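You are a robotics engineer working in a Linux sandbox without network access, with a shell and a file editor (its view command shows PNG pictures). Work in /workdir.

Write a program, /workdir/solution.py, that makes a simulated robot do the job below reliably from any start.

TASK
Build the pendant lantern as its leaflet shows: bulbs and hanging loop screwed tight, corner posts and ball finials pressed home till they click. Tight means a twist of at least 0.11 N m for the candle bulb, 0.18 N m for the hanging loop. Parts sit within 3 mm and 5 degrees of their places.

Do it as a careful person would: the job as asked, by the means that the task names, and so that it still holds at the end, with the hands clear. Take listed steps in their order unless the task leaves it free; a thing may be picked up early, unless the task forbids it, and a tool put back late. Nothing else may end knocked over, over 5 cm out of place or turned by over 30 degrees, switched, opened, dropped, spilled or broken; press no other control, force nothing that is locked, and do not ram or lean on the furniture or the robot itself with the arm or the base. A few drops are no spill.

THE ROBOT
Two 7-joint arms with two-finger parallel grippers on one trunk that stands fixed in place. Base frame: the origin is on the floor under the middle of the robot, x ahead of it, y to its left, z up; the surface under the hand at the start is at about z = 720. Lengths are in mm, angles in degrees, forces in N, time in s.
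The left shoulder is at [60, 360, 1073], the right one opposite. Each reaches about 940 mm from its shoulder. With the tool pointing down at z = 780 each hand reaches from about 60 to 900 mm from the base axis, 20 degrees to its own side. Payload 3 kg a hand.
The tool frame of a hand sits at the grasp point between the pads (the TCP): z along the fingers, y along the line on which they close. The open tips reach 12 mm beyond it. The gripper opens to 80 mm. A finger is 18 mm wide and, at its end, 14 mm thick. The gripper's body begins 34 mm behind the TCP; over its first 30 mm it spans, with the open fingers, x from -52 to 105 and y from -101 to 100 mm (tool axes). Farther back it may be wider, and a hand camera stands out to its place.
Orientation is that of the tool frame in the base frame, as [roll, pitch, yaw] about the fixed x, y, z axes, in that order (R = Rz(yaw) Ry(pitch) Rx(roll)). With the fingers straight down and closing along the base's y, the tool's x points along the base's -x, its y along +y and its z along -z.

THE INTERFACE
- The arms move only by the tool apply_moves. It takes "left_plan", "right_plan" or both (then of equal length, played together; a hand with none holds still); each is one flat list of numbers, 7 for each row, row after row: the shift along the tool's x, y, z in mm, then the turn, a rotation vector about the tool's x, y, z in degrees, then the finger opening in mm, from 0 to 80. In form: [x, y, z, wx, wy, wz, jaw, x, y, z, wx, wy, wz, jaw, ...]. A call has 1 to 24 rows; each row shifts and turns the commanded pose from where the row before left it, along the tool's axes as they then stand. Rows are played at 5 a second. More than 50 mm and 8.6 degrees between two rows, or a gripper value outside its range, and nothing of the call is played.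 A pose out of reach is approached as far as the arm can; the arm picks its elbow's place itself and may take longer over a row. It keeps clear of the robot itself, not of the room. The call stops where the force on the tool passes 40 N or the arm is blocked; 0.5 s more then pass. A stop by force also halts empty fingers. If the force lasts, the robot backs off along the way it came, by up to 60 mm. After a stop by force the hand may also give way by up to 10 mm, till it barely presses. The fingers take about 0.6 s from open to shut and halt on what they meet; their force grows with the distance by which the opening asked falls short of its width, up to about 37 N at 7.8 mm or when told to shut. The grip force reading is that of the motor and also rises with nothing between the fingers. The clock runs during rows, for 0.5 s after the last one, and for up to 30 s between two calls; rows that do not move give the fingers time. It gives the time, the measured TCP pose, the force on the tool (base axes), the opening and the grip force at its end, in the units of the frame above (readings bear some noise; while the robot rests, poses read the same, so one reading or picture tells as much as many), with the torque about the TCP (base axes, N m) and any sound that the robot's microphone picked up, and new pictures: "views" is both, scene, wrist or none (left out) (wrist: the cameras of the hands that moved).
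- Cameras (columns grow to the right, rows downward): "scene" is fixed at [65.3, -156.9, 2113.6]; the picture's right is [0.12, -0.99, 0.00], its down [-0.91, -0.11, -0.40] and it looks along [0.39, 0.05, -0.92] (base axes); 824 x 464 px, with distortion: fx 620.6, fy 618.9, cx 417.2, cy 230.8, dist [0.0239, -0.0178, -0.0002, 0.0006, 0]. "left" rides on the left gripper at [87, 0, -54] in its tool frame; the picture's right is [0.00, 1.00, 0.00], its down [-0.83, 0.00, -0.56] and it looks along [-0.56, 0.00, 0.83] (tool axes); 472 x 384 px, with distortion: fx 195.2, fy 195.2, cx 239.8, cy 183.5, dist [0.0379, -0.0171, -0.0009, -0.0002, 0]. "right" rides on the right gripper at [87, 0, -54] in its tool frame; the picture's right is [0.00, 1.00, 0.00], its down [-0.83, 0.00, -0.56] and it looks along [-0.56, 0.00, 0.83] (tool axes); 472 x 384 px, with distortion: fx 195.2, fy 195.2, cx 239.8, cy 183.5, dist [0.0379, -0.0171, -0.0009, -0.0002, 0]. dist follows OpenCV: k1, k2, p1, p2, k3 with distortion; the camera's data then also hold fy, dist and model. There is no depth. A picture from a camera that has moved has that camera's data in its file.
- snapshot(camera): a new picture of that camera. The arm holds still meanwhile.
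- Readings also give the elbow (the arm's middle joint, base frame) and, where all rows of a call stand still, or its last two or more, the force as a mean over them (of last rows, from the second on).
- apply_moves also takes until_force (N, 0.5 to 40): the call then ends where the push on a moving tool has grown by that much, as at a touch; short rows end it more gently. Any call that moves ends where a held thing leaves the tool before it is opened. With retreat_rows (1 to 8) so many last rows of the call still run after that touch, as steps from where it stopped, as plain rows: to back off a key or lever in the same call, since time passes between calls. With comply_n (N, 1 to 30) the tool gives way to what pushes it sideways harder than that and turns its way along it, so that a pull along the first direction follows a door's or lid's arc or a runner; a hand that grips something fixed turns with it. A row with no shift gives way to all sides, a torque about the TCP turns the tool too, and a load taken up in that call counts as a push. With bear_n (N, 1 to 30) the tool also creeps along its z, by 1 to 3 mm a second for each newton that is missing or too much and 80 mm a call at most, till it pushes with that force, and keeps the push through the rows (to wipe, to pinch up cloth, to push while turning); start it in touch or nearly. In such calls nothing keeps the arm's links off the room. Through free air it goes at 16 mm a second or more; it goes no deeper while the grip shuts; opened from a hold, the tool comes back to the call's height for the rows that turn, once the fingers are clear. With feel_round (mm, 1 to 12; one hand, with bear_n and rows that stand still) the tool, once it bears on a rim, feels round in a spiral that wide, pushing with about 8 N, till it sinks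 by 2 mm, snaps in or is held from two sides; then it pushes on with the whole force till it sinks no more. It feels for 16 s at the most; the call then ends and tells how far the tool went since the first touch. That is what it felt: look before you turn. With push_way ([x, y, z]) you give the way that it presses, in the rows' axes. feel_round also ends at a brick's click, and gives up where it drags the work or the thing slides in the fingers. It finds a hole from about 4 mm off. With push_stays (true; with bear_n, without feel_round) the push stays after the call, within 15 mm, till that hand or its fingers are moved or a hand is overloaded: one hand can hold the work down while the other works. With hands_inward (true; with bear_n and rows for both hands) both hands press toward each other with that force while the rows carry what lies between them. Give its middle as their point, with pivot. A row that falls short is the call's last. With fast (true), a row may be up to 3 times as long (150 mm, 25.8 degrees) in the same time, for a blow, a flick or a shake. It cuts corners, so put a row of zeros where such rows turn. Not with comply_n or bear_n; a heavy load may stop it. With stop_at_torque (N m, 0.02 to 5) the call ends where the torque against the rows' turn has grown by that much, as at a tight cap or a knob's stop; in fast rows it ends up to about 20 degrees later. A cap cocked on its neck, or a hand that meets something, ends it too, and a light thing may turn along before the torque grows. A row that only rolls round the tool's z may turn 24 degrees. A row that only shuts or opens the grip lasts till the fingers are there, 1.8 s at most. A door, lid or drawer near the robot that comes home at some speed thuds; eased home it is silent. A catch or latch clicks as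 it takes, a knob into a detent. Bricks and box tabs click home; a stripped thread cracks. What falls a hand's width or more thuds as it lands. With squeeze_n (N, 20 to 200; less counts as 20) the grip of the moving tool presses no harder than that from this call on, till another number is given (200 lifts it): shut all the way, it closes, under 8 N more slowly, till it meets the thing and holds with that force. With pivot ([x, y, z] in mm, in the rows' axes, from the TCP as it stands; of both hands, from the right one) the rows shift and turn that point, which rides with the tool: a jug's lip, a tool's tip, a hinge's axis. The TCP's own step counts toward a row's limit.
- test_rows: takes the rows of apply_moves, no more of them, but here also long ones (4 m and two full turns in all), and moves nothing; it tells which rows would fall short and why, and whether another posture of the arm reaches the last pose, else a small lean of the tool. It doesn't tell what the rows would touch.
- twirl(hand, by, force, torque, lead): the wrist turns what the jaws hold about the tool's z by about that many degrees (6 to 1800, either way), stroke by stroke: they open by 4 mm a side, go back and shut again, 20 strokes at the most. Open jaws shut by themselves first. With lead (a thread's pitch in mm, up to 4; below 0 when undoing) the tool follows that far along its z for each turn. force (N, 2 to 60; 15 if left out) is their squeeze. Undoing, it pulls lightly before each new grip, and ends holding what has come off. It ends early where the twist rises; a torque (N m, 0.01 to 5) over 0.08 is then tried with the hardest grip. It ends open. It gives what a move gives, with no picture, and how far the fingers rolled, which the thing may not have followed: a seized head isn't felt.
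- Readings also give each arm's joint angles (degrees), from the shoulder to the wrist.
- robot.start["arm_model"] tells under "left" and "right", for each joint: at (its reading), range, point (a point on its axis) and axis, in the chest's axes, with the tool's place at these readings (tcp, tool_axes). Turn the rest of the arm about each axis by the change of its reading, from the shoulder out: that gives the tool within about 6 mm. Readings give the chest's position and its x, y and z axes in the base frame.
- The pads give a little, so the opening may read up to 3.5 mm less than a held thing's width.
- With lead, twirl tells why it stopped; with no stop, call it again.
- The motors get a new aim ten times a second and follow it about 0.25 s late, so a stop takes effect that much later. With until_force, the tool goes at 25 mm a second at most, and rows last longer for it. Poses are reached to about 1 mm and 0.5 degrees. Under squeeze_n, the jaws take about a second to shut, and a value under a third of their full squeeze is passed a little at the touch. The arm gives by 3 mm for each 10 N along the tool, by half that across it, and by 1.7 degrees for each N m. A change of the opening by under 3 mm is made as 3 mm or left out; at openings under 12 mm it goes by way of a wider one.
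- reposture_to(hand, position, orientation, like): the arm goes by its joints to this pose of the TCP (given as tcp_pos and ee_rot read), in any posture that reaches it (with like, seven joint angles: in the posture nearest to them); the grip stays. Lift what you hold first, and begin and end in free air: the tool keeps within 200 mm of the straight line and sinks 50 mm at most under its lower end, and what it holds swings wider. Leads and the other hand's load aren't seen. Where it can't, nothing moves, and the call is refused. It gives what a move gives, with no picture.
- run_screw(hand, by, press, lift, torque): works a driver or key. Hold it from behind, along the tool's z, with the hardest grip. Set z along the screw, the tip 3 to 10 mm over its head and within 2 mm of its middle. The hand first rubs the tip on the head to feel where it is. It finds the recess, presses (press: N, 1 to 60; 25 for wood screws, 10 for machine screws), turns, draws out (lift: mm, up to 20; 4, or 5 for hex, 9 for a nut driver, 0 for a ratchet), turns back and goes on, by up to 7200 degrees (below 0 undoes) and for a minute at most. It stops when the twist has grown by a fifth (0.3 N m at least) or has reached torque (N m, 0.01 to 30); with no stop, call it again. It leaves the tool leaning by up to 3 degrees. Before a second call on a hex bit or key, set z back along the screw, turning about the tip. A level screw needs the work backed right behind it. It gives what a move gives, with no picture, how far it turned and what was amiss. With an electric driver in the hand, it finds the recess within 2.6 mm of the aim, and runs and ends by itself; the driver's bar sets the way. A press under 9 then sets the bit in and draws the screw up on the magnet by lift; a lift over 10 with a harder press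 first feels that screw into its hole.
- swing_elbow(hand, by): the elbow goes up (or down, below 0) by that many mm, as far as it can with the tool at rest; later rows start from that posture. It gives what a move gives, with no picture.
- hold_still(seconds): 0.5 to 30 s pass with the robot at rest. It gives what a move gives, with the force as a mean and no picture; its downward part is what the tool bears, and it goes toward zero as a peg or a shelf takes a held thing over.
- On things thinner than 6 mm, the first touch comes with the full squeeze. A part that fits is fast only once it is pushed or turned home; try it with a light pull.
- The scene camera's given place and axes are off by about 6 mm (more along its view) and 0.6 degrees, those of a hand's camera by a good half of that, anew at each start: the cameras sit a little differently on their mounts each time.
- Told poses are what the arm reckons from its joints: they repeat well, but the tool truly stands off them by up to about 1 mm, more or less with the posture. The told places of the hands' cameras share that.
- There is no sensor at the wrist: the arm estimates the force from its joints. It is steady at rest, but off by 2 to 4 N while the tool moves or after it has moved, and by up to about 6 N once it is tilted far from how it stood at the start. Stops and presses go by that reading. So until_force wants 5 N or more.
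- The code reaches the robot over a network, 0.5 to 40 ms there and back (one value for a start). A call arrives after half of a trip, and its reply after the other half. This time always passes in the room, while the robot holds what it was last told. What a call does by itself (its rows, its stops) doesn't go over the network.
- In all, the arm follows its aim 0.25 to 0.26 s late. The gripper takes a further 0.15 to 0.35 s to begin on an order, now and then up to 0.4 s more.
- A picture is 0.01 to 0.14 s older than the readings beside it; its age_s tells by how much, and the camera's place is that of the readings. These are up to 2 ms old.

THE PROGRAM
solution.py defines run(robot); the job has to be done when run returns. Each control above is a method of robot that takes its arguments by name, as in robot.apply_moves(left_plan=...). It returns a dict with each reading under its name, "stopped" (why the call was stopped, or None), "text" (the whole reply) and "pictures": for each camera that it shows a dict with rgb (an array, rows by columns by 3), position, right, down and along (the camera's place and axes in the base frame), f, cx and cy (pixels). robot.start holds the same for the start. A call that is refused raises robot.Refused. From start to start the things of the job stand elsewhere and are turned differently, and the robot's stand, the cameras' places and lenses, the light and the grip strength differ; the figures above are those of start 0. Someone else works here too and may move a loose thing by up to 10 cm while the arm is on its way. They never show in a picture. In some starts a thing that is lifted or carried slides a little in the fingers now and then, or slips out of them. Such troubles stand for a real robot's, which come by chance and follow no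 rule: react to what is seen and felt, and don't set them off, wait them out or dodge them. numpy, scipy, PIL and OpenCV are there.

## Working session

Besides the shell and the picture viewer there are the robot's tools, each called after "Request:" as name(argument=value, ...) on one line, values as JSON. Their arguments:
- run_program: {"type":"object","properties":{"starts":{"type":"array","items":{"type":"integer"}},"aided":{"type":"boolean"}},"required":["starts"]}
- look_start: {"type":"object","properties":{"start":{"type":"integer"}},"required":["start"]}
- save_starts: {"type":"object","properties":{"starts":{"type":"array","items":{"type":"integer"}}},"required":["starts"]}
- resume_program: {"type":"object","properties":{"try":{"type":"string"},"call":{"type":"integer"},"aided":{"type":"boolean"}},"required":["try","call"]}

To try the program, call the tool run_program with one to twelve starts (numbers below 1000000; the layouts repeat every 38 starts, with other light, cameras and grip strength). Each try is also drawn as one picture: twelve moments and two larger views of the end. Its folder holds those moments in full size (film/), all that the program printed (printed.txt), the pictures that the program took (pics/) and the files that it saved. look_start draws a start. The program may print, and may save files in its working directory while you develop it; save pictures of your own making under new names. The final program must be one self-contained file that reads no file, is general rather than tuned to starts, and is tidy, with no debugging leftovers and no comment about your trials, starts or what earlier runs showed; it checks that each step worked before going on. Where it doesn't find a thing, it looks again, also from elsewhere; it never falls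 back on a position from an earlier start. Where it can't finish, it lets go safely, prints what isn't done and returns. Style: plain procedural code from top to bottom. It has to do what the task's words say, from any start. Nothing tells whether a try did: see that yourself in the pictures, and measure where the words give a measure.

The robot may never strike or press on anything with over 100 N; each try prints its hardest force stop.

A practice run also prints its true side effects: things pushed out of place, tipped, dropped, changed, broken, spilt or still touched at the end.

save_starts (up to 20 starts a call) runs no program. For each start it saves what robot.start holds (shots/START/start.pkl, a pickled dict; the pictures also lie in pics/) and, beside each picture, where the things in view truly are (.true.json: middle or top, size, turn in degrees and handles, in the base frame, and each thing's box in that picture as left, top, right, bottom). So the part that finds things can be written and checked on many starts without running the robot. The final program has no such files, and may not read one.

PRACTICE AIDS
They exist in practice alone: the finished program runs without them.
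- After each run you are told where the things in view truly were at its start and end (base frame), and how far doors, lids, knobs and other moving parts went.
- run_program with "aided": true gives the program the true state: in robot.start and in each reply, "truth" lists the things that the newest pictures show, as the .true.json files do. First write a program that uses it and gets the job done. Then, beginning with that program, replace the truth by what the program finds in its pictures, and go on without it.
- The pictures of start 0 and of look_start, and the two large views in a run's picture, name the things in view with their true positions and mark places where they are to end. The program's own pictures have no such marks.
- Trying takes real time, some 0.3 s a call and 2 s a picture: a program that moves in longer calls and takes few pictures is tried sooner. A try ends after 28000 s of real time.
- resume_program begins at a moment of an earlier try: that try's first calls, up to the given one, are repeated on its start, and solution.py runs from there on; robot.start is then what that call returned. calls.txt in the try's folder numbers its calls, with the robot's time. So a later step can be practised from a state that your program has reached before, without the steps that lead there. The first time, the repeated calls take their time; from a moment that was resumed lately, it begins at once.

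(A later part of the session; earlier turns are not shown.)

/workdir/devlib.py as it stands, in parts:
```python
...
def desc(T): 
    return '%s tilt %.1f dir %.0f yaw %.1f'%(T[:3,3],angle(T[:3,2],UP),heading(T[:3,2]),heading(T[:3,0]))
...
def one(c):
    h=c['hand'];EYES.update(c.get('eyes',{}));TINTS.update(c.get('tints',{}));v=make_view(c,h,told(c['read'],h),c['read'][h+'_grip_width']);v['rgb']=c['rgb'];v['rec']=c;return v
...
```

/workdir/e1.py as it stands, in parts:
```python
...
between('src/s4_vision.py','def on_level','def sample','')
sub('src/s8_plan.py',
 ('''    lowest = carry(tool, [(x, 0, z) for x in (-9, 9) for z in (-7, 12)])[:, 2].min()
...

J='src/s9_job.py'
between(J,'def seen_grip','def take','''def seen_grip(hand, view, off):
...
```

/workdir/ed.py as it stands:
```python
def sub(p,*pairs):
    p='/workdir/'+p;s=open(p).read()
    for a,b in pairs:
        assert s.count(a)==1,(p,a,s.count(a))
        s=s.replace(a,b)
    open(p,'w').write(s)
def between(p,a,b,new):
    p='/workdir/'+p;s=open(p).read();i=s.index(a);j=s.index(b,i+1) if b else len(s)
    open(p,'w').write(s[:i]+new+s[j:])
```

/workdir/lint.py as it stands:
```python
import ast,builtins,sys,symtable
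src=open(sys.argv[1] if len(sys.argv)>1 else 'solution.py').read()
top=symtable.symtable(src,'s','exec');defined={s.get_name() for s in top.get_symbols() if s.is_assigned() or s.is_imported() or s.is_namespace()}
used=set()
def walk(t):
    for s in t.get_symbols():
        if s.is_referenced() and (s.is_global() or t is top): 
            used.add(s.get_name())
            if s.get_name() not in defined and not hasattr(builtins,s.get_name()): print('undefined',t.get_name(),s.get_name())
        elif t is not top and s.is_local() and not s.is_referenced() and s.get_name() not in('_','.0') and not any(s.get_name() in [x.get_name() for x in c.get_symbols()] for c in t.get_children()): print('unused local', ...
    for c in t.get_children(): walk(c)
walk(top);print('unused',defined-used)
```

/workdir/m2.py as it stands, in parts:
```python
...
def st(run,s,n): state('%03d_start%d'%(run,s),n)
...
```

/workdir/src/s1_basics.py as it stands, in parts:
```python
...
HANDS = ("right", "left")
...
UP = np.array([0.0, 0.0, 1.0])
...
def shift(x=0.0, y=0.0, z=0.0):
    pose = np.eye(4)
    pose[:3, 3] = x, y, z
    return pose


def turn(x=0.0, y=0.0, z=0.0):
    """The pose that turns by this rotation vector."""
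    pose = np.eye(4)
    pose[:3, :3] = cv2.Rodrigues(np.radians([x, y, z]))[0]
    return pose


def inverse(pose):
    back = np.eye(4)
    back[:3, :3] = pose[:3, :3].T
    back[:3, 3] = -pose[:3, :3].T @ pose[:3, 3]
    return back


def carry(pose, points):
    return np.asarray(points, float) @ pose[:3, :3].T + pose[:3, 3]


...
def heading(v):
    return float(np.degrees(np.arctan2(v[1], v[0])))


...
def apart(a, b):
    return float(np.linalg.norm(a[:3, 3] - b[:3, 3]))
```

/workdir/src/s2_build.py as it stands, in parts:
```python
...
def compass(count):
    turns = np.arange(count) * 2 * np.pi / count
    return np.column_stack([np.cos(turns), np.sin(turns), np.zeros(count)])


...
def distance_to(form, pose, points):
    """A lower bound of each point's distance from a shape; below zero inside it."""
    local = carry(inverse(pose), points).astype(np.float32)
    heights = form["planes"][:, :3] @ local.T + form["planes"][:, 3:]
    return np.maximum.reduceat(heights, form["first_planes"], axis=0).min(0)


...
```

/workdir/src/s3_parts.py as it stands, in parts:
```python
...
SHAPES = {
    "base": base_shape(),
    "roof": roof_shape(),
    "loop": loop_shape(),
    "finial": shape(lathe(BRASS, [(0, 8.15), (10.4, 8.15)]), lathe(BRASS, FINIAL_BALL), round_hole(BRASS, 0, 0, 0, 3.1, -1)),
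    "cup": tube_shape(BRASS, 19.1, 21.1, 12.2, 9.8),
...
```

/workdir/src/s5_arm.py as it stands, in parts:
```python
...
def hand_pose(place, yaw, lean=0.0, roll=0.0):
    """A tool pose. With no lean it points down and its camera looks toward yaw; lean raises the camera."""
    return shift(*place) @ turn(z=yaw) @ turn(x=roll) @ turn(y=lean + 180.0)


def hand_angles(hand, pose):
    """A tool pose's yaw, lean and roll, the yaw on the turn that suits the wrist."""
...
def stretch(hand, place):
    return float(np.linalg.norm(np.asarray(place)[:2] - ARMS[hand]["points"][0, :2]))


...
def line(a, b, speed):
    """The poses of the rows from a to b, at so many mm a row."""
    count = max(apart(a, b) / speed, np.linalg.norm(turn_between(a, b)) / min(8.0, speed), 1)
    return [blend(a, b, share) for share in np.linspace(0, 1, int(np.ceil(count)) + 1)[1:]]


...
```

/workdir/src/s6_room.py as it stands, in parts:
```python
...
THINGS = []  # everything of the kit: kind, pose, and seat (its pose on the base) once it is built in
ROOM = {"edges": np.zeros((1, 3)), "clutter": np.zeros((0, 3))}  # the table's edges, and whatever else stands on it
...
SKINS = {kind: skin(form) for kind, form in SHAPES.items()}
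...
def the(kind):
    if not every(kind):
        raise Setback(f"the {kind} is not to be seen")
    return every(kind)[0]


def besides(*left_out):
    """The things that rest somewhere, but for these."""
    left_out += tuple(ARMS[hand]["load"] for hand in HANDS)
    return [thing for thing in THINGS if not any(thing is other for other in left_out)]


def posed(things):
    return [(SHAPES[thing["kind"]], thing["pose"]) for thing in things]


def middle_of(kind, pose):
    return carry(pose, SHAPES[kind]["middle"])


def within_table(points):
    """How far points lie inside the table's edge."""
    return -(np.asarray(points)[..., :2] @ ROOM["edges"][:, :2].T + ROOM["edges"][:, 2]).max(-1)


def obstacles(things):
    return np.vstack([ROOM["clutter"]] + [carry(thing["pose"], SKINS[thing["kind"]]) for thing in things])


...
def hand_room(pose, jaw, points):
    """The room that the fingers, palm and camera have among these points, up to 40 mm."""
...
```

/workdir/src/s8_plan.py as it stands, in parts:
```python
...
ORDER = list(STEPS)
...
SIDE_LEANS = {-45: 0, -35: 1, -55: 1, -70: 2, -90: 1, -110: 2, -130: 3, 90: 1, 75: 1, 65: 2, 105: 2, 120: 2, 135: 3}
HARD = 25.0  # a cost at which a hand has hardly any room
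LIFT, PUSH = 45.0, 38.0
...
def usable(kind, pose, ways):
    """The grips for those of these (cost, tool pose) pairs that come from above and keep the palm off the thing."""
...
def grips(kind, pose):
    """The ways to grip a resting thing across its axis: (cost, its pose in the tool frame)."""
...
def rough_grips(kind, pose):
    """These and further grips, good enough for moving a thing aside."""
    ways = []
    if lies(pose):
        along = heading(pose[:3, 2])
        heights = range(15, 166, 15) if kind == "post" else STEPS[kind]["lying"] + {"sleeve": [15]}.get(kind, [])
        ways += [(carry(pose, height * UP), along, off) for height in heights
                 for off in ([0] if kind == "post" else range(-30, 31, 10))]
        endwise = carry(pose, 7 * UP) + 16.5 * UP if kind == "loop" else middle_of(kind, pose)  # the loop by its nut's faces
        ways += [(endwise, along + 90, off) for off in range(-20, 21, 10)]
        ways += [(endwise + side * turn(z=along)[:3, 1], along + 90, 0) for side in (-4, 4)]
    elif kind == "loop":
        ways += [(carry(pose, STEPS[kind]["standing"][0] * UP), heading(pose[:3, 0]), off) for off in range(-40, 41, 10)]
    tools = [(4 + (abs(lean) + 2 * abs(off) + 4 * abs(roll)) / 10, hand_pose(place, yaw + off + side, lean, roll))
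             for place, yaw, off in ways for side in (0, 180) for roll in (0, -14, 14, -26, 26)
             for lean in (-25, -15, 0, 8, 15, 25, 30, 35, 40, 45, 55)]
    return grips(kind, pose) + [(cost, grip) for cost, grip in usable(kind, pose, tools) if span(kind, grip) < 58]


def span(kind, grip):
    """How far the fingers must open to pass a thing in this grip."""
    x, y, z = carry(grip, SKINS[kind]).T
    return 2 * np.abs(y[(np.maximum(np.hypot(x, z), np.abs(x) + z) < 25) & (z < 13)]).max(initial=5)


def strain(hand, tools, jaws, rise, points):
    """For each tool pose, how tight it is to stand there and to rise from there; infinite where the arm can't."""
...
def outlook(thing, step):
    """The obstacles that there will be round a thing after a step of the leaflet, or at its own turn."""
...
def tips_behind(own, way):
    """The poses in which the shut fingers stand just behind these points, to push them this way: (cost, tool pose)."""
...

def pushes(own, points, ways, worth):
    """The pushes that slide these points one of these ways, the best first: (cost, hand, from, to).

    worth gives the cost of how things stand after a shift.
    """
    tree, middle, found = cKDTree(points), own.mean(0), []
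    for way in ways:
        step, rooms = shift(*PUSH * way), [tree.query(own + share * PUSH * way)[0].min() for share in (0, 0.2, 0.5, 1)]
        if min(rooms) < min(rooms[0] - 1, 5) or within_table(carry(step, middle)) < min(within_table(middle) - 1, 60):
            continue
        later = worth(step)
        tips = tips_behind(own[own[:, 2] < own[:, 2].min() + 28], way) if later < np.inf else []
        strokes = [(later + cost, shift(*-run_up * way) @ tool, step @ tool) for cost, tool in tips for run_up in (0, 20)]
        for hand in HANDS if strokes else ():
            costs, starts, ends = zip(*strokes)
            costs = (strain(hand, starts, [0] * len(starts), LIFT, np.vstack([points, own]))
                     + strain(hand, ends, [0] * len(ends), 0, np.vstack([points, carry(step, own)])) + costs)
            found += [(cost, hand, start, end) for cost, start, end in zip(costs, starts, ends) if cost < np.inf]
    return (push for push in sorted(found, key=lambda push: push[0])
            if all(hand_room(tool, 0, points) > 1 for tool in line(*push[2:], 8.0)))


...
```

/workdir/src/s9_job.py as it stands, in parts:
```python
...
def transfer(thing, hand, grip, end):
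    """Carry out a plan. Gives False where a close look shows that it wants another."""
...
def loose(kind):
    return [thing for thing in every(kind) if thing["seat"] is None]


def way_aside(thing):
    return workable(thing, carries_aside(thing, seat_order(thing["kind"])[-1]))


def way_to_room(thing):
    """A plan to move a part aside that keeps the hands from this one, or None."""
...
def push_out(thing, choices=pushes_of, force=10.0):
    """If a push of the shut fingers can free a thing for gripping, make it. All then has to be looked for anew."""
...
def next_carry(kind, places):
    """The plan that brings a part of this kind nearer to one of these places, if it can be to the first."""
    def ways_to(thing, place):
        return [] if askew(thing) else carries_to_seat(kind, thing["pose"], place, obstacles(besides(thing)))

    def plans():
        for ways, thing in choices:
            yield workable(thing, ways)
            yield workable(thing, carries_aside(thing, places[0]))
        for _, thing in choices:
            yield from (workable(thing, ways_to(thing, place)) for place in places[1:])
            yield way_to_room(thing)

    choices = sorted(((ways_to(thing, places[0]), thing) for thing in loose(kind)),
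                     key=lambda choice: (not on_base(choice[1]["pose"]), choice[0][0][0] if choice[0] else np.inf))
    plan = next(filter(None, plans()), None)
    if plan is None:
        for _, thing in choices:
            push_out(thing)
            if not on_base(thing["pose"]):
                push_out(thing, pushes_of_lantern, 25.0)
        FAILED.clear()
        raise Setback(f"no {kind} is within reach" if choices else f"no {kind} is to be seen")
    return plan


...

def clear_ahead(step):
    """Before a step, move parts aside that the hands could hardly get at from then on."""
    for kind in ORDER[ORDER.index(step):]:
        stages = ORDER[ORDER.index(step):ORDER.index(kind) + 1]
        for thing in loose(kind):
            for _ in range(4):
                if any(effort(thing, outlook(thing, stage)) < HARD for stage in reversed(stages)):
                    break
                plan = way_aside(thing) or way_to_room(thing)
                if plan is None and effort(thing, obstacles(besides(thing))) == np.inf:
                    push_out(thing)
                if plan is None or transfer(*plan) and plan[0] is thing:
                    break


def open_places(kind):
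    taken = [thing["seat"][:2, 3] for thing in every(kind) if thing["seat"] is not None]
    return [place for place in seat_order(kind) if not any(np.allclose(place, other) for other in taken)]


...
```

View /workdir/v/b.png

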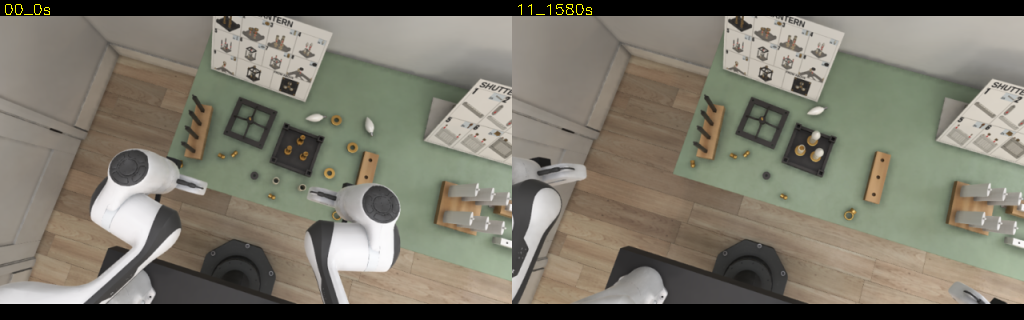

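```bash
cd /workdir; cat ed.py; cat > e12.py <<'E'
from ed import *
P='src/s8_plan.py'
sub(P,('''    return grips(kind, pose) + [(cost, grip) for cost, grip in usable(kind, pose, tools) if span(kind, grip) < 58]
''','''    square = [(cost, tool) for cost, tool in tools if not 0.6 < abs(tool[:3, 1] @ pose[:3, 2]) < 0.9]  # on flanks or end faces
    return grips(kind, pose) + [(cost, grip) for cost, grip in usable(kind, pose, square) if span(kind, grip) < 58]
'''))
s=open(P).read()
i=s.index('def pushes(own')
s=s[:i]+'''def free_slide(things, way, points):
    """How far things can slide this way, up to three pushes, before they meet these points or near the table's edge."""
    def gap(far):
        return min(distance_to(form, shift(*far * way) @ pose, points).min() for form, pose in posed(things))

    middle = middle_of(things[0]["kind"], things[0]["pose"])
    least, inland = min(gap(0) - 2, 5), min(within_table(middle) - 1, 60)
    return next((far - 1 for far in np.linspace(0, 3 * PUSH, 19)
                 if gap(far) < least or within_table(middle + far * way) < inland), 3 * PUSH)


def pushes(things, firm, ways, worth):
    """The pushes that slide things one of these ways between firm points, the best first: (cost, hand, from, to).

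    worth gives the cost of how they stand after a shift, which may take more than one push.
    """
    own = np.vstack([carry(thing["pose"], SKINS[thing["kind"]]) for thing in things])
    points, found = obstacles(besides(*things)), []
    for way in ways:
        step, lengths = shift(*PUSH * way), np.arange(PUSH, free_slide(things, way, firm) + 0.5, PUSH)
        later = min((worth(shift(*length * way)) + length / 4 for length in lengths), default=np.inf)
        tips = tips_behind(own[own[:, 2] < own[:, 2].min() + 28], way) if later < np.inf else []
        strokes = [(later + cost, shift(*-run_up * way) @ tool, step @ tool) for cost, tool in tips for run_up in (0, 20)]
        for hand in HANDS if strokes else ():
            costs, starts, ends = zip(*strokes)
            costs = (strain(hand, starts, [0] * len(starts), LIFT, np.vstack([points, own]))
                     + strain(hand, ends, [0] * len(ends), 0, np.vstack([points, carry(step, own)])) + costs)
            found += [(cost, hand, start, end) for cost, start, end in zip(costs, starts, ends) if cost < np.inf]
    return (push for push in sorted(found, key=lambda push: push[0])
            if all(hand_room(tool, 0, points) > 1 for tool in line(*push[2:], 8.0)))


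def pushes_of(thing):
    """The pushes that slide a thing toward a place where it can be gripped, or else into the open. Small parts give way."""
    kind = thing["kind"]
    firm = obstacles([other for other in besides(thing) if other["seat"] is not None or SHAPES[other["kind"]]["radius"] > 60])

    def worth(step):
        pose = step @ thing["pose"]
        room, far = distance_to(SHAPES[kind], pose, firm).min(), min(stretch(hand, middle_of(kind, pose)) for hand in HANDS)
        return min(effort({**thing, "pose": pose}, firm), 90 - min(room, 20) + 0.3 * max(far - 700, 0))

    return pushes([thing], firm, compass(16), worth)


def pushes_of_lantern(thing):
    """The pushes that slide the lantern square away, so that a thing beside it can be gripped."""
    base = the("base")
    built = [base] + [other for other in THINGS if other["seat"] is not None]

    def worth(step):
        moved = [{**one, "pose": step @ one["pose"]} for one in built]
        near_home = apart(moved[0]["pose"], ROOM["home"]) < PUSH + 5
        return effort(thing, obstacles(moved + besides(thing, *built))) if near_home else np.inf

    return pushes(built, obstacles(besides(*built)), compass(4) @ base["pose"][:3, :3].T, worth)
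'''
open(P,'w').write(s)
sub('src/s9_job.py',('''                if plan is None and effort(thing, obstacles(besides(thing))) == np.inf:
''','''                if plan is None:
'''))
E
python3 e12.py
cat > y4.py <<'E'
exec(open("m2.py").read())
note=lambda *a:None
import sys,time
run,s,n=map(int,sys.argv[1:4]); kind=sys.argv[4]
st(run,s,n)
near=np.array(list(map(float,sys.argv[5:7])))
thing=min(loose(kind),key=lambda t:np.linalg.norm(t['pose'][:2,3]-near))
print(desc(thing['pose']),middle_of(kind,thing['pose']),'effort',effort(thing,obstacles(besides(thing))))
t0=time.time()
_e=effort
def effort(t,p):
    v=_e(t,p)
    if v<np.inf: print('   eff',(t['pose']-thing['pose'])[:2,3].round(),'%.0f'%v,end=';')
    return v
seen=set()
for c,h,a,b in itertools.islice(pushes_of(thing),400):
    k=round(heading((b-a)[:3,3]))
    if k not in seen: seen.add(k);print('\n%.1f'%c,h,'way',k,a[:3,3],hand_angles(h,a),end='')
print('\n',time.time()-t0)
E
python3 y4.py 51 143 68 bulb 897 -160 > o1.txt & python3 y4.py 51 127 470 sleeve 590 -170 > o2.txt; wait; cat o1.txt o2.txt
```

```text
def sub(p,*pairs):
    p='/workdir/'+p;s=open(p).read()
    for a,b in pairs:
        assert s.count(a)==1,(p,a,s.count(a))
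        s=s.replace(a,b)
    open(p,'w').write(s)
def between(p,a,b,new):
    p='/workdir/'+p;s=open(p).read();i=s.index(a);j=s.index(b,i+1) if b else len(s)
    open(p,'w').write(s[:i]+new+s[j:])
[ 896.93 -161.56  740.36] tilt 96.2 dir 109 yaw -160.9 [ 882.98 -121.42  735.73] effort inf
   eff [-27.  27.] 24;   eff [-35.  15.] 34;   eff [-27. -27.] 20;   eff [-15. -35.] 18;   eff [-29. -70.] 13;   eff [ -44. -105.] 7;   eff [  0. -38.] 23;   eff [  0. -76.] 18;   eff [   0. -114.] 14;   eff [ 15. -35.] 37;
67.8 right way -90 [879.66 -73.93 746.75] [202.5  30.    0. ]
155.2 right way 90 [ 867.66 -178.4   746.21] [ -0. -20.   0.]
161.0 right way 67 [ 864.05 -159.36  746.75] [180.  30.   0.]
162.2 right way 68 [ 856.7  -176.3   746.75] [157.5  30.    0. ]
162.9 right way -45 [848.3  -90.92 746.21] [ 22.5 -20.    0. ]
169.7 right way 45 [ 838.65 -161.88  746.75] [157.5  30.    0. ]
175.6 right way 0 [ 859.36 -122.4   757.23] [180.  30.   0.]
183.3 right way 22 [ 864.81 -160.45  746.75] [180.  30.   0.]
 128.57830715179443
[ 593.64 -170.01  738.26] tilt 89.8 dir -111 yaw -21.3 [ 583.66 -195.64  738.35] effort inf

 0.0659949779510498
```

```bash
cd /workdir; cat > y5.py <<'E'
exec(open("m2.py").read())
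note=lambda *a:None
import sys,time
st(51,127,470)
thing=loose('sleeve')[0];kind='sleeve'
B=the('base')['pose'];print(desc(B), desc(inverse(B)@thing['pose']),carry(inverse(B),middle_of(kind,thing['pose'])))
firm=obstacles(besides(thing))
for w in compass(16): print(round(heading(w)),round(free_slide([thing],w,firm)),end='; ')
print()
pose=thing['pose'];along=heading(pose[:3,2]);own=carry(pose,SKINS[kind])
for name,yaw0,offs in (('end',along+90,range(-20,21,10)),('side',along,range(-30,31,10))):
  for up in (0,4,8,12,16):
    W=[]
    for dz in ((-20,-10,0,10,20) if name=='side' else (0,)):
      for off in offs:
        for side in (0,180):
            for roll in (0,-14,14,-26,26):
                for lean in (-25,-15,0,8,15,25,30,35,40,45,55,62):
                    tool=hand_pose(middle_of(kind,pose)+up*UP+dz*pose[:3,2],yaw0+off+side,lean,roll)
                    g=inverse(tool)@pose
                    if not .6<abs(g[1,2])<.9 and span(kind,g)<70 and hand_room(tool,80,own)>1: W.append((0,g))
    T=[]
    for c,g in W:
        tool=pose@inverse(g);r=hand_room(tool,span(kind,g)+6,firm)
        if r>0.5:T.append((r,hand_angles('right',tool).round(),round(span(kind,g))))
    T.sort(key=lambda t:-t[0]);print(name,up,len(W),len(T),T[:3])
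E
python3 y5.py
```

```text
[ 536.27 -153.21  720.  ] tilt 0.0 dir 0 yaw 88.6 [-15.44 -57.75  18.26] tilt 89.8 dir 160 yaw -109.9 [-41.29 -48.38  18.35]
0 12; 23 12; 45 12; 68 24; 90 18; 112 12; 135 5; 158 5; 180 5; -158 12; -135 12; -113 12; -90 5; -67 12; -45 12; -23 12; 
end 0 282 0 []
end 4 314 0 []
end 8 318 0 []
end 12 340 0 []
end 16 360 47 [(4.064593847733586, array([-21.,  15.,   0.]), 55), (4.032998528610892, array([-11.,  15.,   0.]), 58), (3.7231684414028337, array([-31.,  15.,   0.]), 58)]
side 0 1986 0 []
side 4 2358 0 []
side 8 2694 0 []
side 12 3160 0 []
side 16 3452 0 []
```

```bash
cd /workdir; cat > e13.py <<'E'
from ed import *
P='src/s8_plan.py'
sub(P,('''        endwise = carry(pose, 7 * UP) + 16.5 * UP if kind == "loop" else middle_of(kind, pose)  # the loop by its nut's faces
        ways += [(endwise, along + 90, off) for off in range(-20, 21, 10)]
        ways += [(endwise + side * turn(z=along)[:3, 1], along + 90, 0) for side in (-4, 4)]
''','''        for height, up in ENDWISE.get(kind, []):
            place = carry(pose, height * UP) + up * UP
            ways += [(place, along + 90, off) for off in range(-20, 21, 10)]
            ways += [(place + side * turn(z=along)[:3, 1], along + 90, 0) for side in (-4, 4)]
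'''),('''HARD = 25.0''','''# Where a lying part can be gripped by its end faces: so far up its axis, and so far over it.
ENDWISE = {"cup": [(6.1, 0)], "sleeve": [(27.5, 0), (27.5, 16.5)], "finial": [(14, 0)], "collar": [(5.8, 0)], "loop": [(7, 16.5)]}
HARD = 25.0'''),
('''        step, lengths = shift(*PUSH * way), np.arange(PUSH, free_slide(things, way, firm) + 0.5, PUSH)
        later = min((worth(shift(*length * way)) + length / 4 for length in lengths), default=np.inf)
''','''        step, lengths = shift(*PUSH * way), np.unique(np.minimum(free_slide(things, way, firm), PUSH * np.arange(1, 4)))
        later = min((worth(shift(*length * way)) + length / 4 for length in lengths if length > 15), default=np.inf)
'''))
E
python3 e13.py; python3 - <<'E'
exec(open("/workdir/m2.py").read())
for k in SHAPES: print(k,SHAPES[k]['middle'],round(SHAPES[k]['radius']))
E
python3 y1.py 51 127 470 sleeve 590 -170 | tail -12 > o1.txt & python3 y4.py 51 127 470 sleeve 590 -170 > o2.txt; wait; cat o1.txt o2.txt; cat mkres.py mk.sh
```

```text
base [ 0.  0. 46.] 127
roof [ 0.   0.  35.5] 125
loop [ 0.    0.   23.99] 27
finial [ 0.  0. 14.] 16
cup [0.  0.  6.1] 22
sleeve [ 0.   0.  27.5] 30
collar [0.  0.  5.8] 17
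bulb [ 0.    0.   42.75] 43
post [ 0.    0.   97.25] 98
rack [ 0.  0. 18.] 116
block [ 0.    0.   12.25] 105
sleeve [ 593.64 -170.01  738.26] tilt 89.8 dir -111 yaw -21.3 False
grips 43 0 0.1490952968597412
rough 2069 48 7.2704243659973145
  10.3 right [ 587.39 -197.09  754.85] [-21.27  15.     0.  ] jaw 61 room 4.6
  10.3 right [ 587.39 -197.09  754.85] [-21.27  15.     0.  ] jaw 61 room 4.6
  10.9 right [ 583.66 -195.64  754.85] [-21.27  15.     0.  ] jaw 61 room 4.4
  10.9 right [ 583.66 -195.64  754.85] [-21.27  15.     0.  ] jaw 61 room 4.4
  11.8 right [ 587.39 -197.09  754.85] [-21.27  25.     0.  ] jaw 61 room 3.8
  11.8 right [ 587.39 -197.09  754.85] [-21.27  25.     0.  ] jaw 61 room 3.8
  11.9 right [ 583.66 -195.64  754.85] [-21.27  25.     0.  ] jaw 61 room 3.8
  11.9 right [ 583.66 -195.64  754.85] [-21.27  25.     0.  ] jaw 61 room 3.8
outlook [('cup', np.float64(10.3)), ('sleeve', np.float64(10.3))]
[ 593.64 -170.01  738.26] tilt 89.8 dir -111 yaw -21.3 [ 583.66 -195.64  738.35] effort 10.292313031720562
   eff [ 9. 22.] 10;   eff [ 0. 18.] 14;
38.5 right way 68 [ 564.67 -259.21  759.44] [-22.5  58.    0. ]
40.2 right way 67 [ 572.33 -240.73  759.44] [-22.5  58.    0. ]
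 30.375320196151733
# mkres.py RUN START N [extra.py...]: solution.py that resumes from a checkpoint, with backdrops rebuilt
import sys,subprocess
exec(open('m2.py').read())
run,s,n=map(int,sys.argv[1:4]);d='/workdir/runs/%03d_start%d'%(run,s)
S=pickle.load(open(f'{d}/state_{n}.pkl','rb'))
if 'backdrops' not in S['ROOM']:
    run=int(os.environ.get('ORIG',run));d='/workdir/runs/%03d_start%d'%(run,s)
    first=min(int(l.split()[1]) for l in open(d+'/trace.txt') if l.startswith('CHECKPOINT'))
    R=[r for r in recs(run,s) if r['tag']<=first and r['who'][-1]=='scan'][-12:]
    V=[one(r) for r in R];st(run,s,first)
    S['ROOM']['backdrops']=[cv2.dilate(ballots(v,THINGS),np.ones((7,7))) for v in V]
S['ROOM'].setdefault('home',[t for t in S['THINGS'] if t['kind']=='base'][0]['pose']);S['ROOM']['backdrops']=[np.asarray(b)>=0.2 for b in S['ROOM']['backdrops']]
pickle.dump(S,open('/tmp/res.pkl','wb'))
subprocess.run(['./mk.sh','/tmp/res.pkl']+sys.argv[4:])
#!/bin/bash
# usage: mk.sh [state.pkl|-] extra files...
cd /workdir
st=$1; shift
cat src/s*.py > solution.py
if [ "$st" != "-" ]; then python3 -c "
import base64,zlib,sys
print('STATE=%r'%base64.b64encode(zlib.compress(open('$st','rb').read())))" >> solution.py; fi
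cat devhook.py "$@" >> solution.py
python3 -m py_compile solution.py
```

```bash
cd /workdir; cat devhook.py | tail -60; (for a in "201 69" "163 68" "125 69"; do set -- $a; n=$(grep -m1 CHECKPOINT runs/051_start$1/trace.txt | cut -d' ' -f2); python3 y1.py 51 $1 $n loop 866 -129 | tail -6; done) > o1.txt & python3 y4.py 51 201 406 loop 866 -129 > o2.txt; wait; cat o1.txt o2.txt
```

```text
    except Setback as e:
        note('#%d REFUSED' % NCALL[0], e); raise
    opts = {k: v for k, v in a.items() if not k.endswith('_plan') and k not in ('hand', 'position', 'orientation', 'like')}
    extra = {k: v for k, v in r.items() if not k.startswith(('left_', 'right_', 'chest', 'left joints', 'right joints')) and k not in ('text', 'time', 'truth', 'pictures', 'stopped') and not k.startswith('stopped')}
    note('#%d t%.0f %s %s' % (NCALL[0], r['time'], h[0], name if name != 'apply_moves' else len(a[h + '_plan']) // 7), opts or '', reading(h, 'tcp_pos'), hand_angles(h, tool_pose(h)), 'F', reading(h, 'force'), 'w', r[h + '_grip_width'], r[h + '_finger_force'], 'q', reading(h, 'joint angles').round().astype(int), r['stopped'] or '', extra or '')
    return r
def look(hand):
    settle(hand)
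    NCALL[0] += 1
    r = LINK["robot"].snapshot(camera=hand)
    picture = r["pictures"][hand]
    rec = dict(picture, hand=hand, tag=NCALL[0], read={k: v for k, v in LINK['readings'].items() if k not in ('pictures', 'text', 'truth')}, eyes=dict(EYES), tints=dict(TINTS), things=[dict(t) for t in THINGS], truth=r.get('truth'), load={h: next((i for i, t in enumerate(THINGS) if t is ARMS[h]['load']), None) for h in HANDS}, who=[f.name for f in traceback.extract_stack()[-4:-1]])
    with open('pics.pkl', 'ab') as f: pickle.dump(rec, f)
    note('#%d look %d' % (NCALL[0], len(LOG)), rec['who']); LOG.append(r.get('truth'))
    t = ARMS[hand]['load']
    if t is not None:
        P = tool_pose(hand) @ t['grip']; m = middle_of(t['kind'], P); tr = true_near(TN.get(t['kind'], t['kind']), m)
        if tr: note('   held', t['kind'], 'true-belief in tool', (tr[0] - m) @ tool_pose(hand)[:3, :3], 'tilt %.1f/%.1f' % (angle(P[:3, 2], UP), tr[1]))
    return make_view(picture, hand, tool_pose(hand), float(reading(hand, "grip_width")))
def true_near(name, p):
    ts = [t for t in (LOG[-1] or []) if name in t['name']]
    if ts:
        t = min(ts, key=lambda t: np.linalg.norm(np.array(t['centre']) - p)); return t['centre'], t['tilt'], t['yaw']
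def checkpoint(name=''):
    pickle.dump(dict(THINGS=THINGS, TINTS=TINTS, EYES=EYES, ARMS=ARMS, ROOM={k: v for k, v in ROOM.items() if k != 'backdrops' or name in ('scanned', 'surveyed')}, FAILED=FAILED, n=NCALL[0], read={k: v for k, v in LINK['readings'].items() if k not in ('pictures', 'text', 'truth')}), open('state_%d.pkl' % NCALL[0], 'wb'))
    note('CHECKPOINT', NCALL[0], name)
def restore(robot):
    import base64, zlib
    s = pickle.loads(zlib.decompress(base64.b64decode(STATE)))
    THINGS[:] = s['THINGS']; EYES.update(s['EYES']); TINTS.update(s['TINTS']); ARMS.update(s['ARMS']); ROOM.update(s['ROOM']); NCALL[0] = s['n']
    LINK.update(robot=robot, readings=robot.start)
    if 'right_tcp_pos' not in robot.start:
        LINK['readings'] = robot.hold_still(seconds=0.5); NCALL[0] += 1

TN = {'base': 'lantern base', 'roof': 'lantern roof'}
_fit = fit
def fit(form, pose, views, *a, **k):
    p, ag = _fit(form, pose, views, *a, **k)
    who = [f.name for f in traceback.extract_stack()[-7:-1]]
    if 'locate' not in who and 'identify' not in who:
        kind = next((n for n, f in SHAPES.items() if f is form), '?')
        m = carry(p, form['middle']); t = true_near(TN.get(kind, kind), m)
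        tr = 'ERR %s tilt %.1f/%.1f' % (m - t[0], angle(p[:3, 2], UP), t[1]) if t and np.linalg.norm(m - t[0]) < 30 else ''
        note('   fit', kind, [w for w in who if w not in ('<genexpr>', 'fit_resting', 'fit_either_way')][-1], 'moved', m - carry(pose, form['middle']), turn_between(pose, p), 'agree %.2f' % ag, tr)
    return p, ag

_run = run
def run(robot):
    if "STATE" in globals():
        restore(robot); build(globals().get('UNSURE', False)); withdraw()
    else:
        _run(robot)
_peck_in = peck_in
def peck_in(hand, tool, depth, pecks):
    n = NCALL[0]; ok = _peck_in(hand, tool, depth, pecks)
    note('   PECKS', ARMS[hand]['load']['kind'], (NCALL[0] - n + 1) // 3, ok); return ok
_identify = identify
def identify(kind, cloud, views):
    n = len(THINGS); _identify(kind, cloud, views)
    note('IDENTIFY', kind, cloud.mean(0), len(cloud), len(views), desc(THINGS[-1]['pose']) if len(THINGS) > n else None, true_near(TN.get(kind, kind), cloud.mean(0)))
  19.2 right [ 870.39 -123.23  736.28] [ 23.29 -25.     0.  ] jaw 58 room 5.1
  19.6 right [ 869.81 -124.01  749.78] [163.29  30.    -0.  ] jaw 32 room 4.3
  20.0 right [ 870.39 -123.23  736.28] [203.29  25.    -0.  ] jaw 58 room 4.0
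  21.8 right [ 870.39 -123.23  736.28] [213.29  25.     0.  ] jaw 53 room 10.3
  22.7 right [ 869.81 -124.01  749.78] [163.29  35.    -0.  ] jaw 32 room 4.0
outlook [('cup', np.float64(15.7)), ('sleeve', np.float64(15.7)), ('bulb', np.float64(33.1)), ('post', inf), ('roof', inf), ('finial', inf), ('collar', inf), ('loop', inf)]
  19.7 right [ 870.19 -122.18  736.28] [204.08  25.     0.  ] jaw 58 room 4.3
  20.0 right [ 869.62 -122.96  749.71] [-15.92 -25.    -0.  ] jaw 23 room 3.1
  20.5 right [ 869.62 -122.96  749.71] [164.08  30.     0.  ] jaw 32 room 3.3
  22.9 right [ 869.62 -122.96  749.71] [164.08  35.     0.  ] jaw 32 room 3.8
  24.2 right [ 870.19 -122.18  736.28] [214.08  25.     0.  ] jaw 53 room 10.6
outlook [('cup', np.float64(15.7)), ('sleeve', np.float64(15.7)), ('bulb', np.float64(22.5)), ('post', inf), ('roof', inf), ('finial', inf), ('collar', inf), ('loop', inf)]
  17.5 right [ 869.44 -122.79  749.93] [164.2  30.   -0. ] jaw 32 room 9.9
  18.5 right [ 869.44 -122.79  749.93] [154.2  25.   -0. ] jaw 31 room 15.9
  18.6 right [ 869.44 -122.79  749.93] [-25.8 -25.    0. ] jaw 31 room 11.9
  19.0 right [ 870.01 -122.01  736.28] [ 24.2 -25.    0. ] jaw 58 room 5.5
  19.2 right [ 869.44 -122.79  749.93] [-15.8 -25.    0. ] jaw 24 room 3.7
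outlook [('cup', np.float64(15.7)), ('sleeve', np.float64(15.7)), ('bulb', np.float64(24.4)), ('post', inf), ('roof', inf), ('finial', inf), ('collar', inf), ('loop', inf)]
[ 865.74 -129.47  734.92] tilt 103.5 dir 53 yaw 143.3 [ 879.68 -110.77  729.3 ] effort 33.07283875859208
   eff [-27.  27.] 27;   eff [-35.  15.] 17;   eff [-52.  21.] 20;   eff [-38.   0.] 17;   eff [-50.   0.] 16;   eff [-35. -15.] 19;   eff [-63. -26.] 9;   eff [-27. -27.] 16;   eff [-54. -54.] 7;   eff [-81. -81.] 5;   eff [-15. -35.] 8;   eff [-29. -70.] 7;   eff [ -44. -105.] 5;   eff [  0. -38.] 10;   eff [  0. -76.] 8;   eff [   0. -114.] 8;   eff [ 15. -35.] 20;   eff [ 29. -70.] 18;   eff [  44. -105.] 16;
49.0 right way -113 [872.81 -92.76 756.63] [-112.5   45.     0. ]
63.7 right way -67 [ 850.28 -100.6   746.98] [-112.5   45.     0. ]
159.4 right way 90 [ 860.53 -165.99  746.98] [-112.5   45.     0. ]
159.6 right way 68 [ 844.49 -161.13  746.98] [-112.5   45.     0. ]
161.1 right way -23 [ 836.27 -120.38  746.98] [-112.5   45.     0. ]
162.0 right way -45 [ 842.68 -109.12  746.98] [-112.5   45.     0. ]
163.6 right way 67 [ 852.15 -142.65  746.98] [-112.5   45.     0. ]
164.1 right way 45 [ 828.04 -149.    746.98] [-112.5   45.     0. ]
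167.9 right way 23 [ 820.8  -140.95  746.98] [-112.5   45.     0. ]
167.9 right way 0 [ 838.23 -117.99  746.98] [-112.5   45.     0. ]
168.8 right way 113 [ 872.35 -150.8   747.02] [-112.5   30.     0. ]
 81.43662977218628
```

```bash
cd /workdir; cat > e14.py <<'E'
from ed import *
between('src/s9_job.py','def clear_ahead(step)','def open_places','''def can_wait(thing, step):
    """Whether a part is easy to get at in its turn, or no harder than now after one of the steps before that."""
    if effort(thing, outlook(thing, thing["kind"])) < HARD:
        return True
    most = min(effort(thing, obstacles(besides(thing))) + 2, HARD)
    return any(effort(thing, outlook(thing, stage)) < most for stage in ORDER[ORDER.index(step):ORDER.index(thing["kind"])])


def clear_ahead(step):
    """Before a step, move parts aside that the hands could hardly get at from then on."""
    for kind in ORDER[ORDER.index(step):]:
        for thing in loose(kind):
            for _ in range(4):
                if can_wait(thing, step):
                    break
                plan = way_aside(thing) or way_to_room(thing)
                if plan is None:
                    push_out(thing)
                if plan is None or transfer(*plan) and plan[0] is thing:
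                    break


''')
E
python3 e14.py; cat > stop1.py <<'E'

_to_do = to_do
def to_do(): return [k for k in _to_do() if k in ('cup', 'sleeve')]
E
python3 mkres.py 51 127 470 stop1.py; python3 lint.py | grep -v "unused local"
```

```text
unused {'time', 'skin', 'core'}
```

Request:
resume_program(try="051_start127", call=470)

```text
start 127: the program ran to its end; ended at 1264 s after 225 calls; force stops 0; side effects: none; picture: runs/052_start127/film.png
truly, at the start (base frame, mm): lantern base middle [534.0, -153.0, 765.0], turned 87.0 degrees; drip cup middle [894.0, -218.0, 726.0], turned 43.0 degrees; candle sleeve middle [701.0, -183.0, 747.0], turned 119.0 degrees; drip cup middle [546.0, -322.0, 726.0], turned 114.0 degrees; candle sleeve middle [403.0, -160.0, 747.0], turned 94.0 degrees; drip cup middle [747.0, -279.0, 726.0], turned -48.0 degrees; candle sleeve middle [433.0, -314.0, 747.0], turned 83.0 degrees; lantern roof middle [639.0, 89.0, 756.0], turned -63.0 degrees; crown collar middle [714.0, -121.0, 726.0], turned 58.0 degrees; candle bulb middle [747.0, -450.0, 736.0], turned -144.0 degrees; candle bulb middle [400.0, -238.0, 736.0], turned -122.0 degrees; candle bulb middle [440.0, -482.0, 736.0], turned 155.0 degrees; corner post middle [547.0, 274.0, 825.0], turned -87.0 degrees; corner post middle [602.0, 277.0, 825.0], turned -87.0 degrees; ball finial middle [470.0, 34.0, 729.0], turned 123.0 degrees; corner post middle [658.0, 280.0, 825.0], turned -87.0 degrees
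truly, at the end (base frame, mm): lantern base middle [536.0, -153.0, 765.0], turned 89.0 degrees; drip cup middle [499.0, -152.0, 748.0], turned 5.0 degrees; candle sleeve middle [553.0, -186.0, 781.0], turned 118.0 degrees; drip cup middle [556.0, -122.0, 748.0], turned 113.0 degrees; candle sleeve middle [555.0, -121.0, 781.0], turned 92.0 degrees; drip cup middle [554.0, -186.0, 748.0], turned -50.0 degrees; candle sleeve middle [499.0, -152.0, 781.0], turned 44.0 degrees; lantern roof middle [639.0, 89.0, 756.0], turned -63.0 degrees; crown collar middle [714.0, -121.0, 726.0], turned 58.0 degrees; candle bulb middle [747.0, -450.0, 736.0], turned -144.0 degrees; candle bulb middle [400.0, -238.0, 736.0], turned -122.0 degrees; candle bulb middle [440.0, -482.0, 736.0], turned 155.0 degrees; corner post middle [547.0, 274.0, 825.0], turned -87.0 degrees; ball finial middle [431.0, 90.0, 729.0], turned -99.0 degrees; corner post middle [602.0, 277.0, 825.0], turned -87.0 degrees; ball finial middle [470.0, 34.0, 729.0], turned 123.0 degrees
Setback: the sleeve does not look as it did.
Setback: the sleeve does not look as it did.
Setback: it took a push to get at a sleeve.
The lantern is built.
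```

```bash
cd /workdir; grep -E "^(PLAN|PUSH|SETBACK|IDENT|   fit sleeve look)" runs/052_start127/trace.txt | cut -c1-200
```

```text
PLAN sleeve right [ 593.6 -170.   738.3] tilt 89.8 dir -111 yaw -21.3 pick [-21.3  15.    0. ] to [ 660.  -282.5  732. ] [ 0.  14.6  0.2]
SETBACK the sleeve does not look as it did ['build', 'build_in', 'bring', 'transfer', 'take', 'look_again']
IDENTIFY sleeve [ 584.9 -195.   745.8] 467 4 [ 573.9 -220.8  737.8] tilt 90.2 dir 69 yaw 158.8 None
PLAN sleeve right [ 573.9 -220.8  737.8] tilt 90.2 dir 69 yaw 158.8 pick [-21.2  15.   -0. ] to [ 632.5 -310.   732. ] [-90.   15.    0.2]
SETBACK the sleeve does not look as it did ['build', 'build_in', 'bring', 'transfer', 'take', 'look_again']
IDENTIFY sleeve [ 584.8 -194.6  745.7] 469 4 [ 593.8 -169.6  737.7] tilt 89.9 dir -111 yaw -21.2 None
PUSH sleeve right [ 593.8 -169.6  737.7] tilt 89.9 dir -111 yaw -21.2 [ 564.8 -258.8  758.8] [-22.5  58.    0. ] [ 587.  -205.3  758.8]
SETBACK it took a push to get at a sleeve ['build', 'build_in', 'bring', 'next_carry', 'push_out']
IDENTIFY sleeve [ 591.1 -162.   748. ] 542 4 [ 595.9 -135.4  737.8] tilt 90.6 dir -101 yaw -10.9 None
PLAN sleeve right [ 595.9 -135.4  737.8] tilt 90.6 dir -101 yaw -10.9 pick [-10.9  15.   -0. ] to [ 660.  -282.5  732. ] [-0.  14.6 -0.6]
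   fit sleeve look_again moved [ 0.4 -0.  -0. ] [ 0.   0.6 -0. ] agree 0.94 
   fit sleeve look_again moved [-0.  -0.1 -0. ] [-0.  -0.6  0. ] agree 0.94 
PLAN sleeve right [ 660.  -282.5  732. ] tilt 90.0 dir -90 yaw -0.0 pick [90. -0.  0.] to [ 499.2 -152.3  754.5] [148.6  90.    0. ]
   fit sleeve look_again moved [-0.9  0.6 -0. ] [-0.2 -1.  -0. ] agree 0.99 
   fit sleeve look_again moved [ 0.  0. -0.] [ 0.2 -0.  -0. ] agree 0.95 
```

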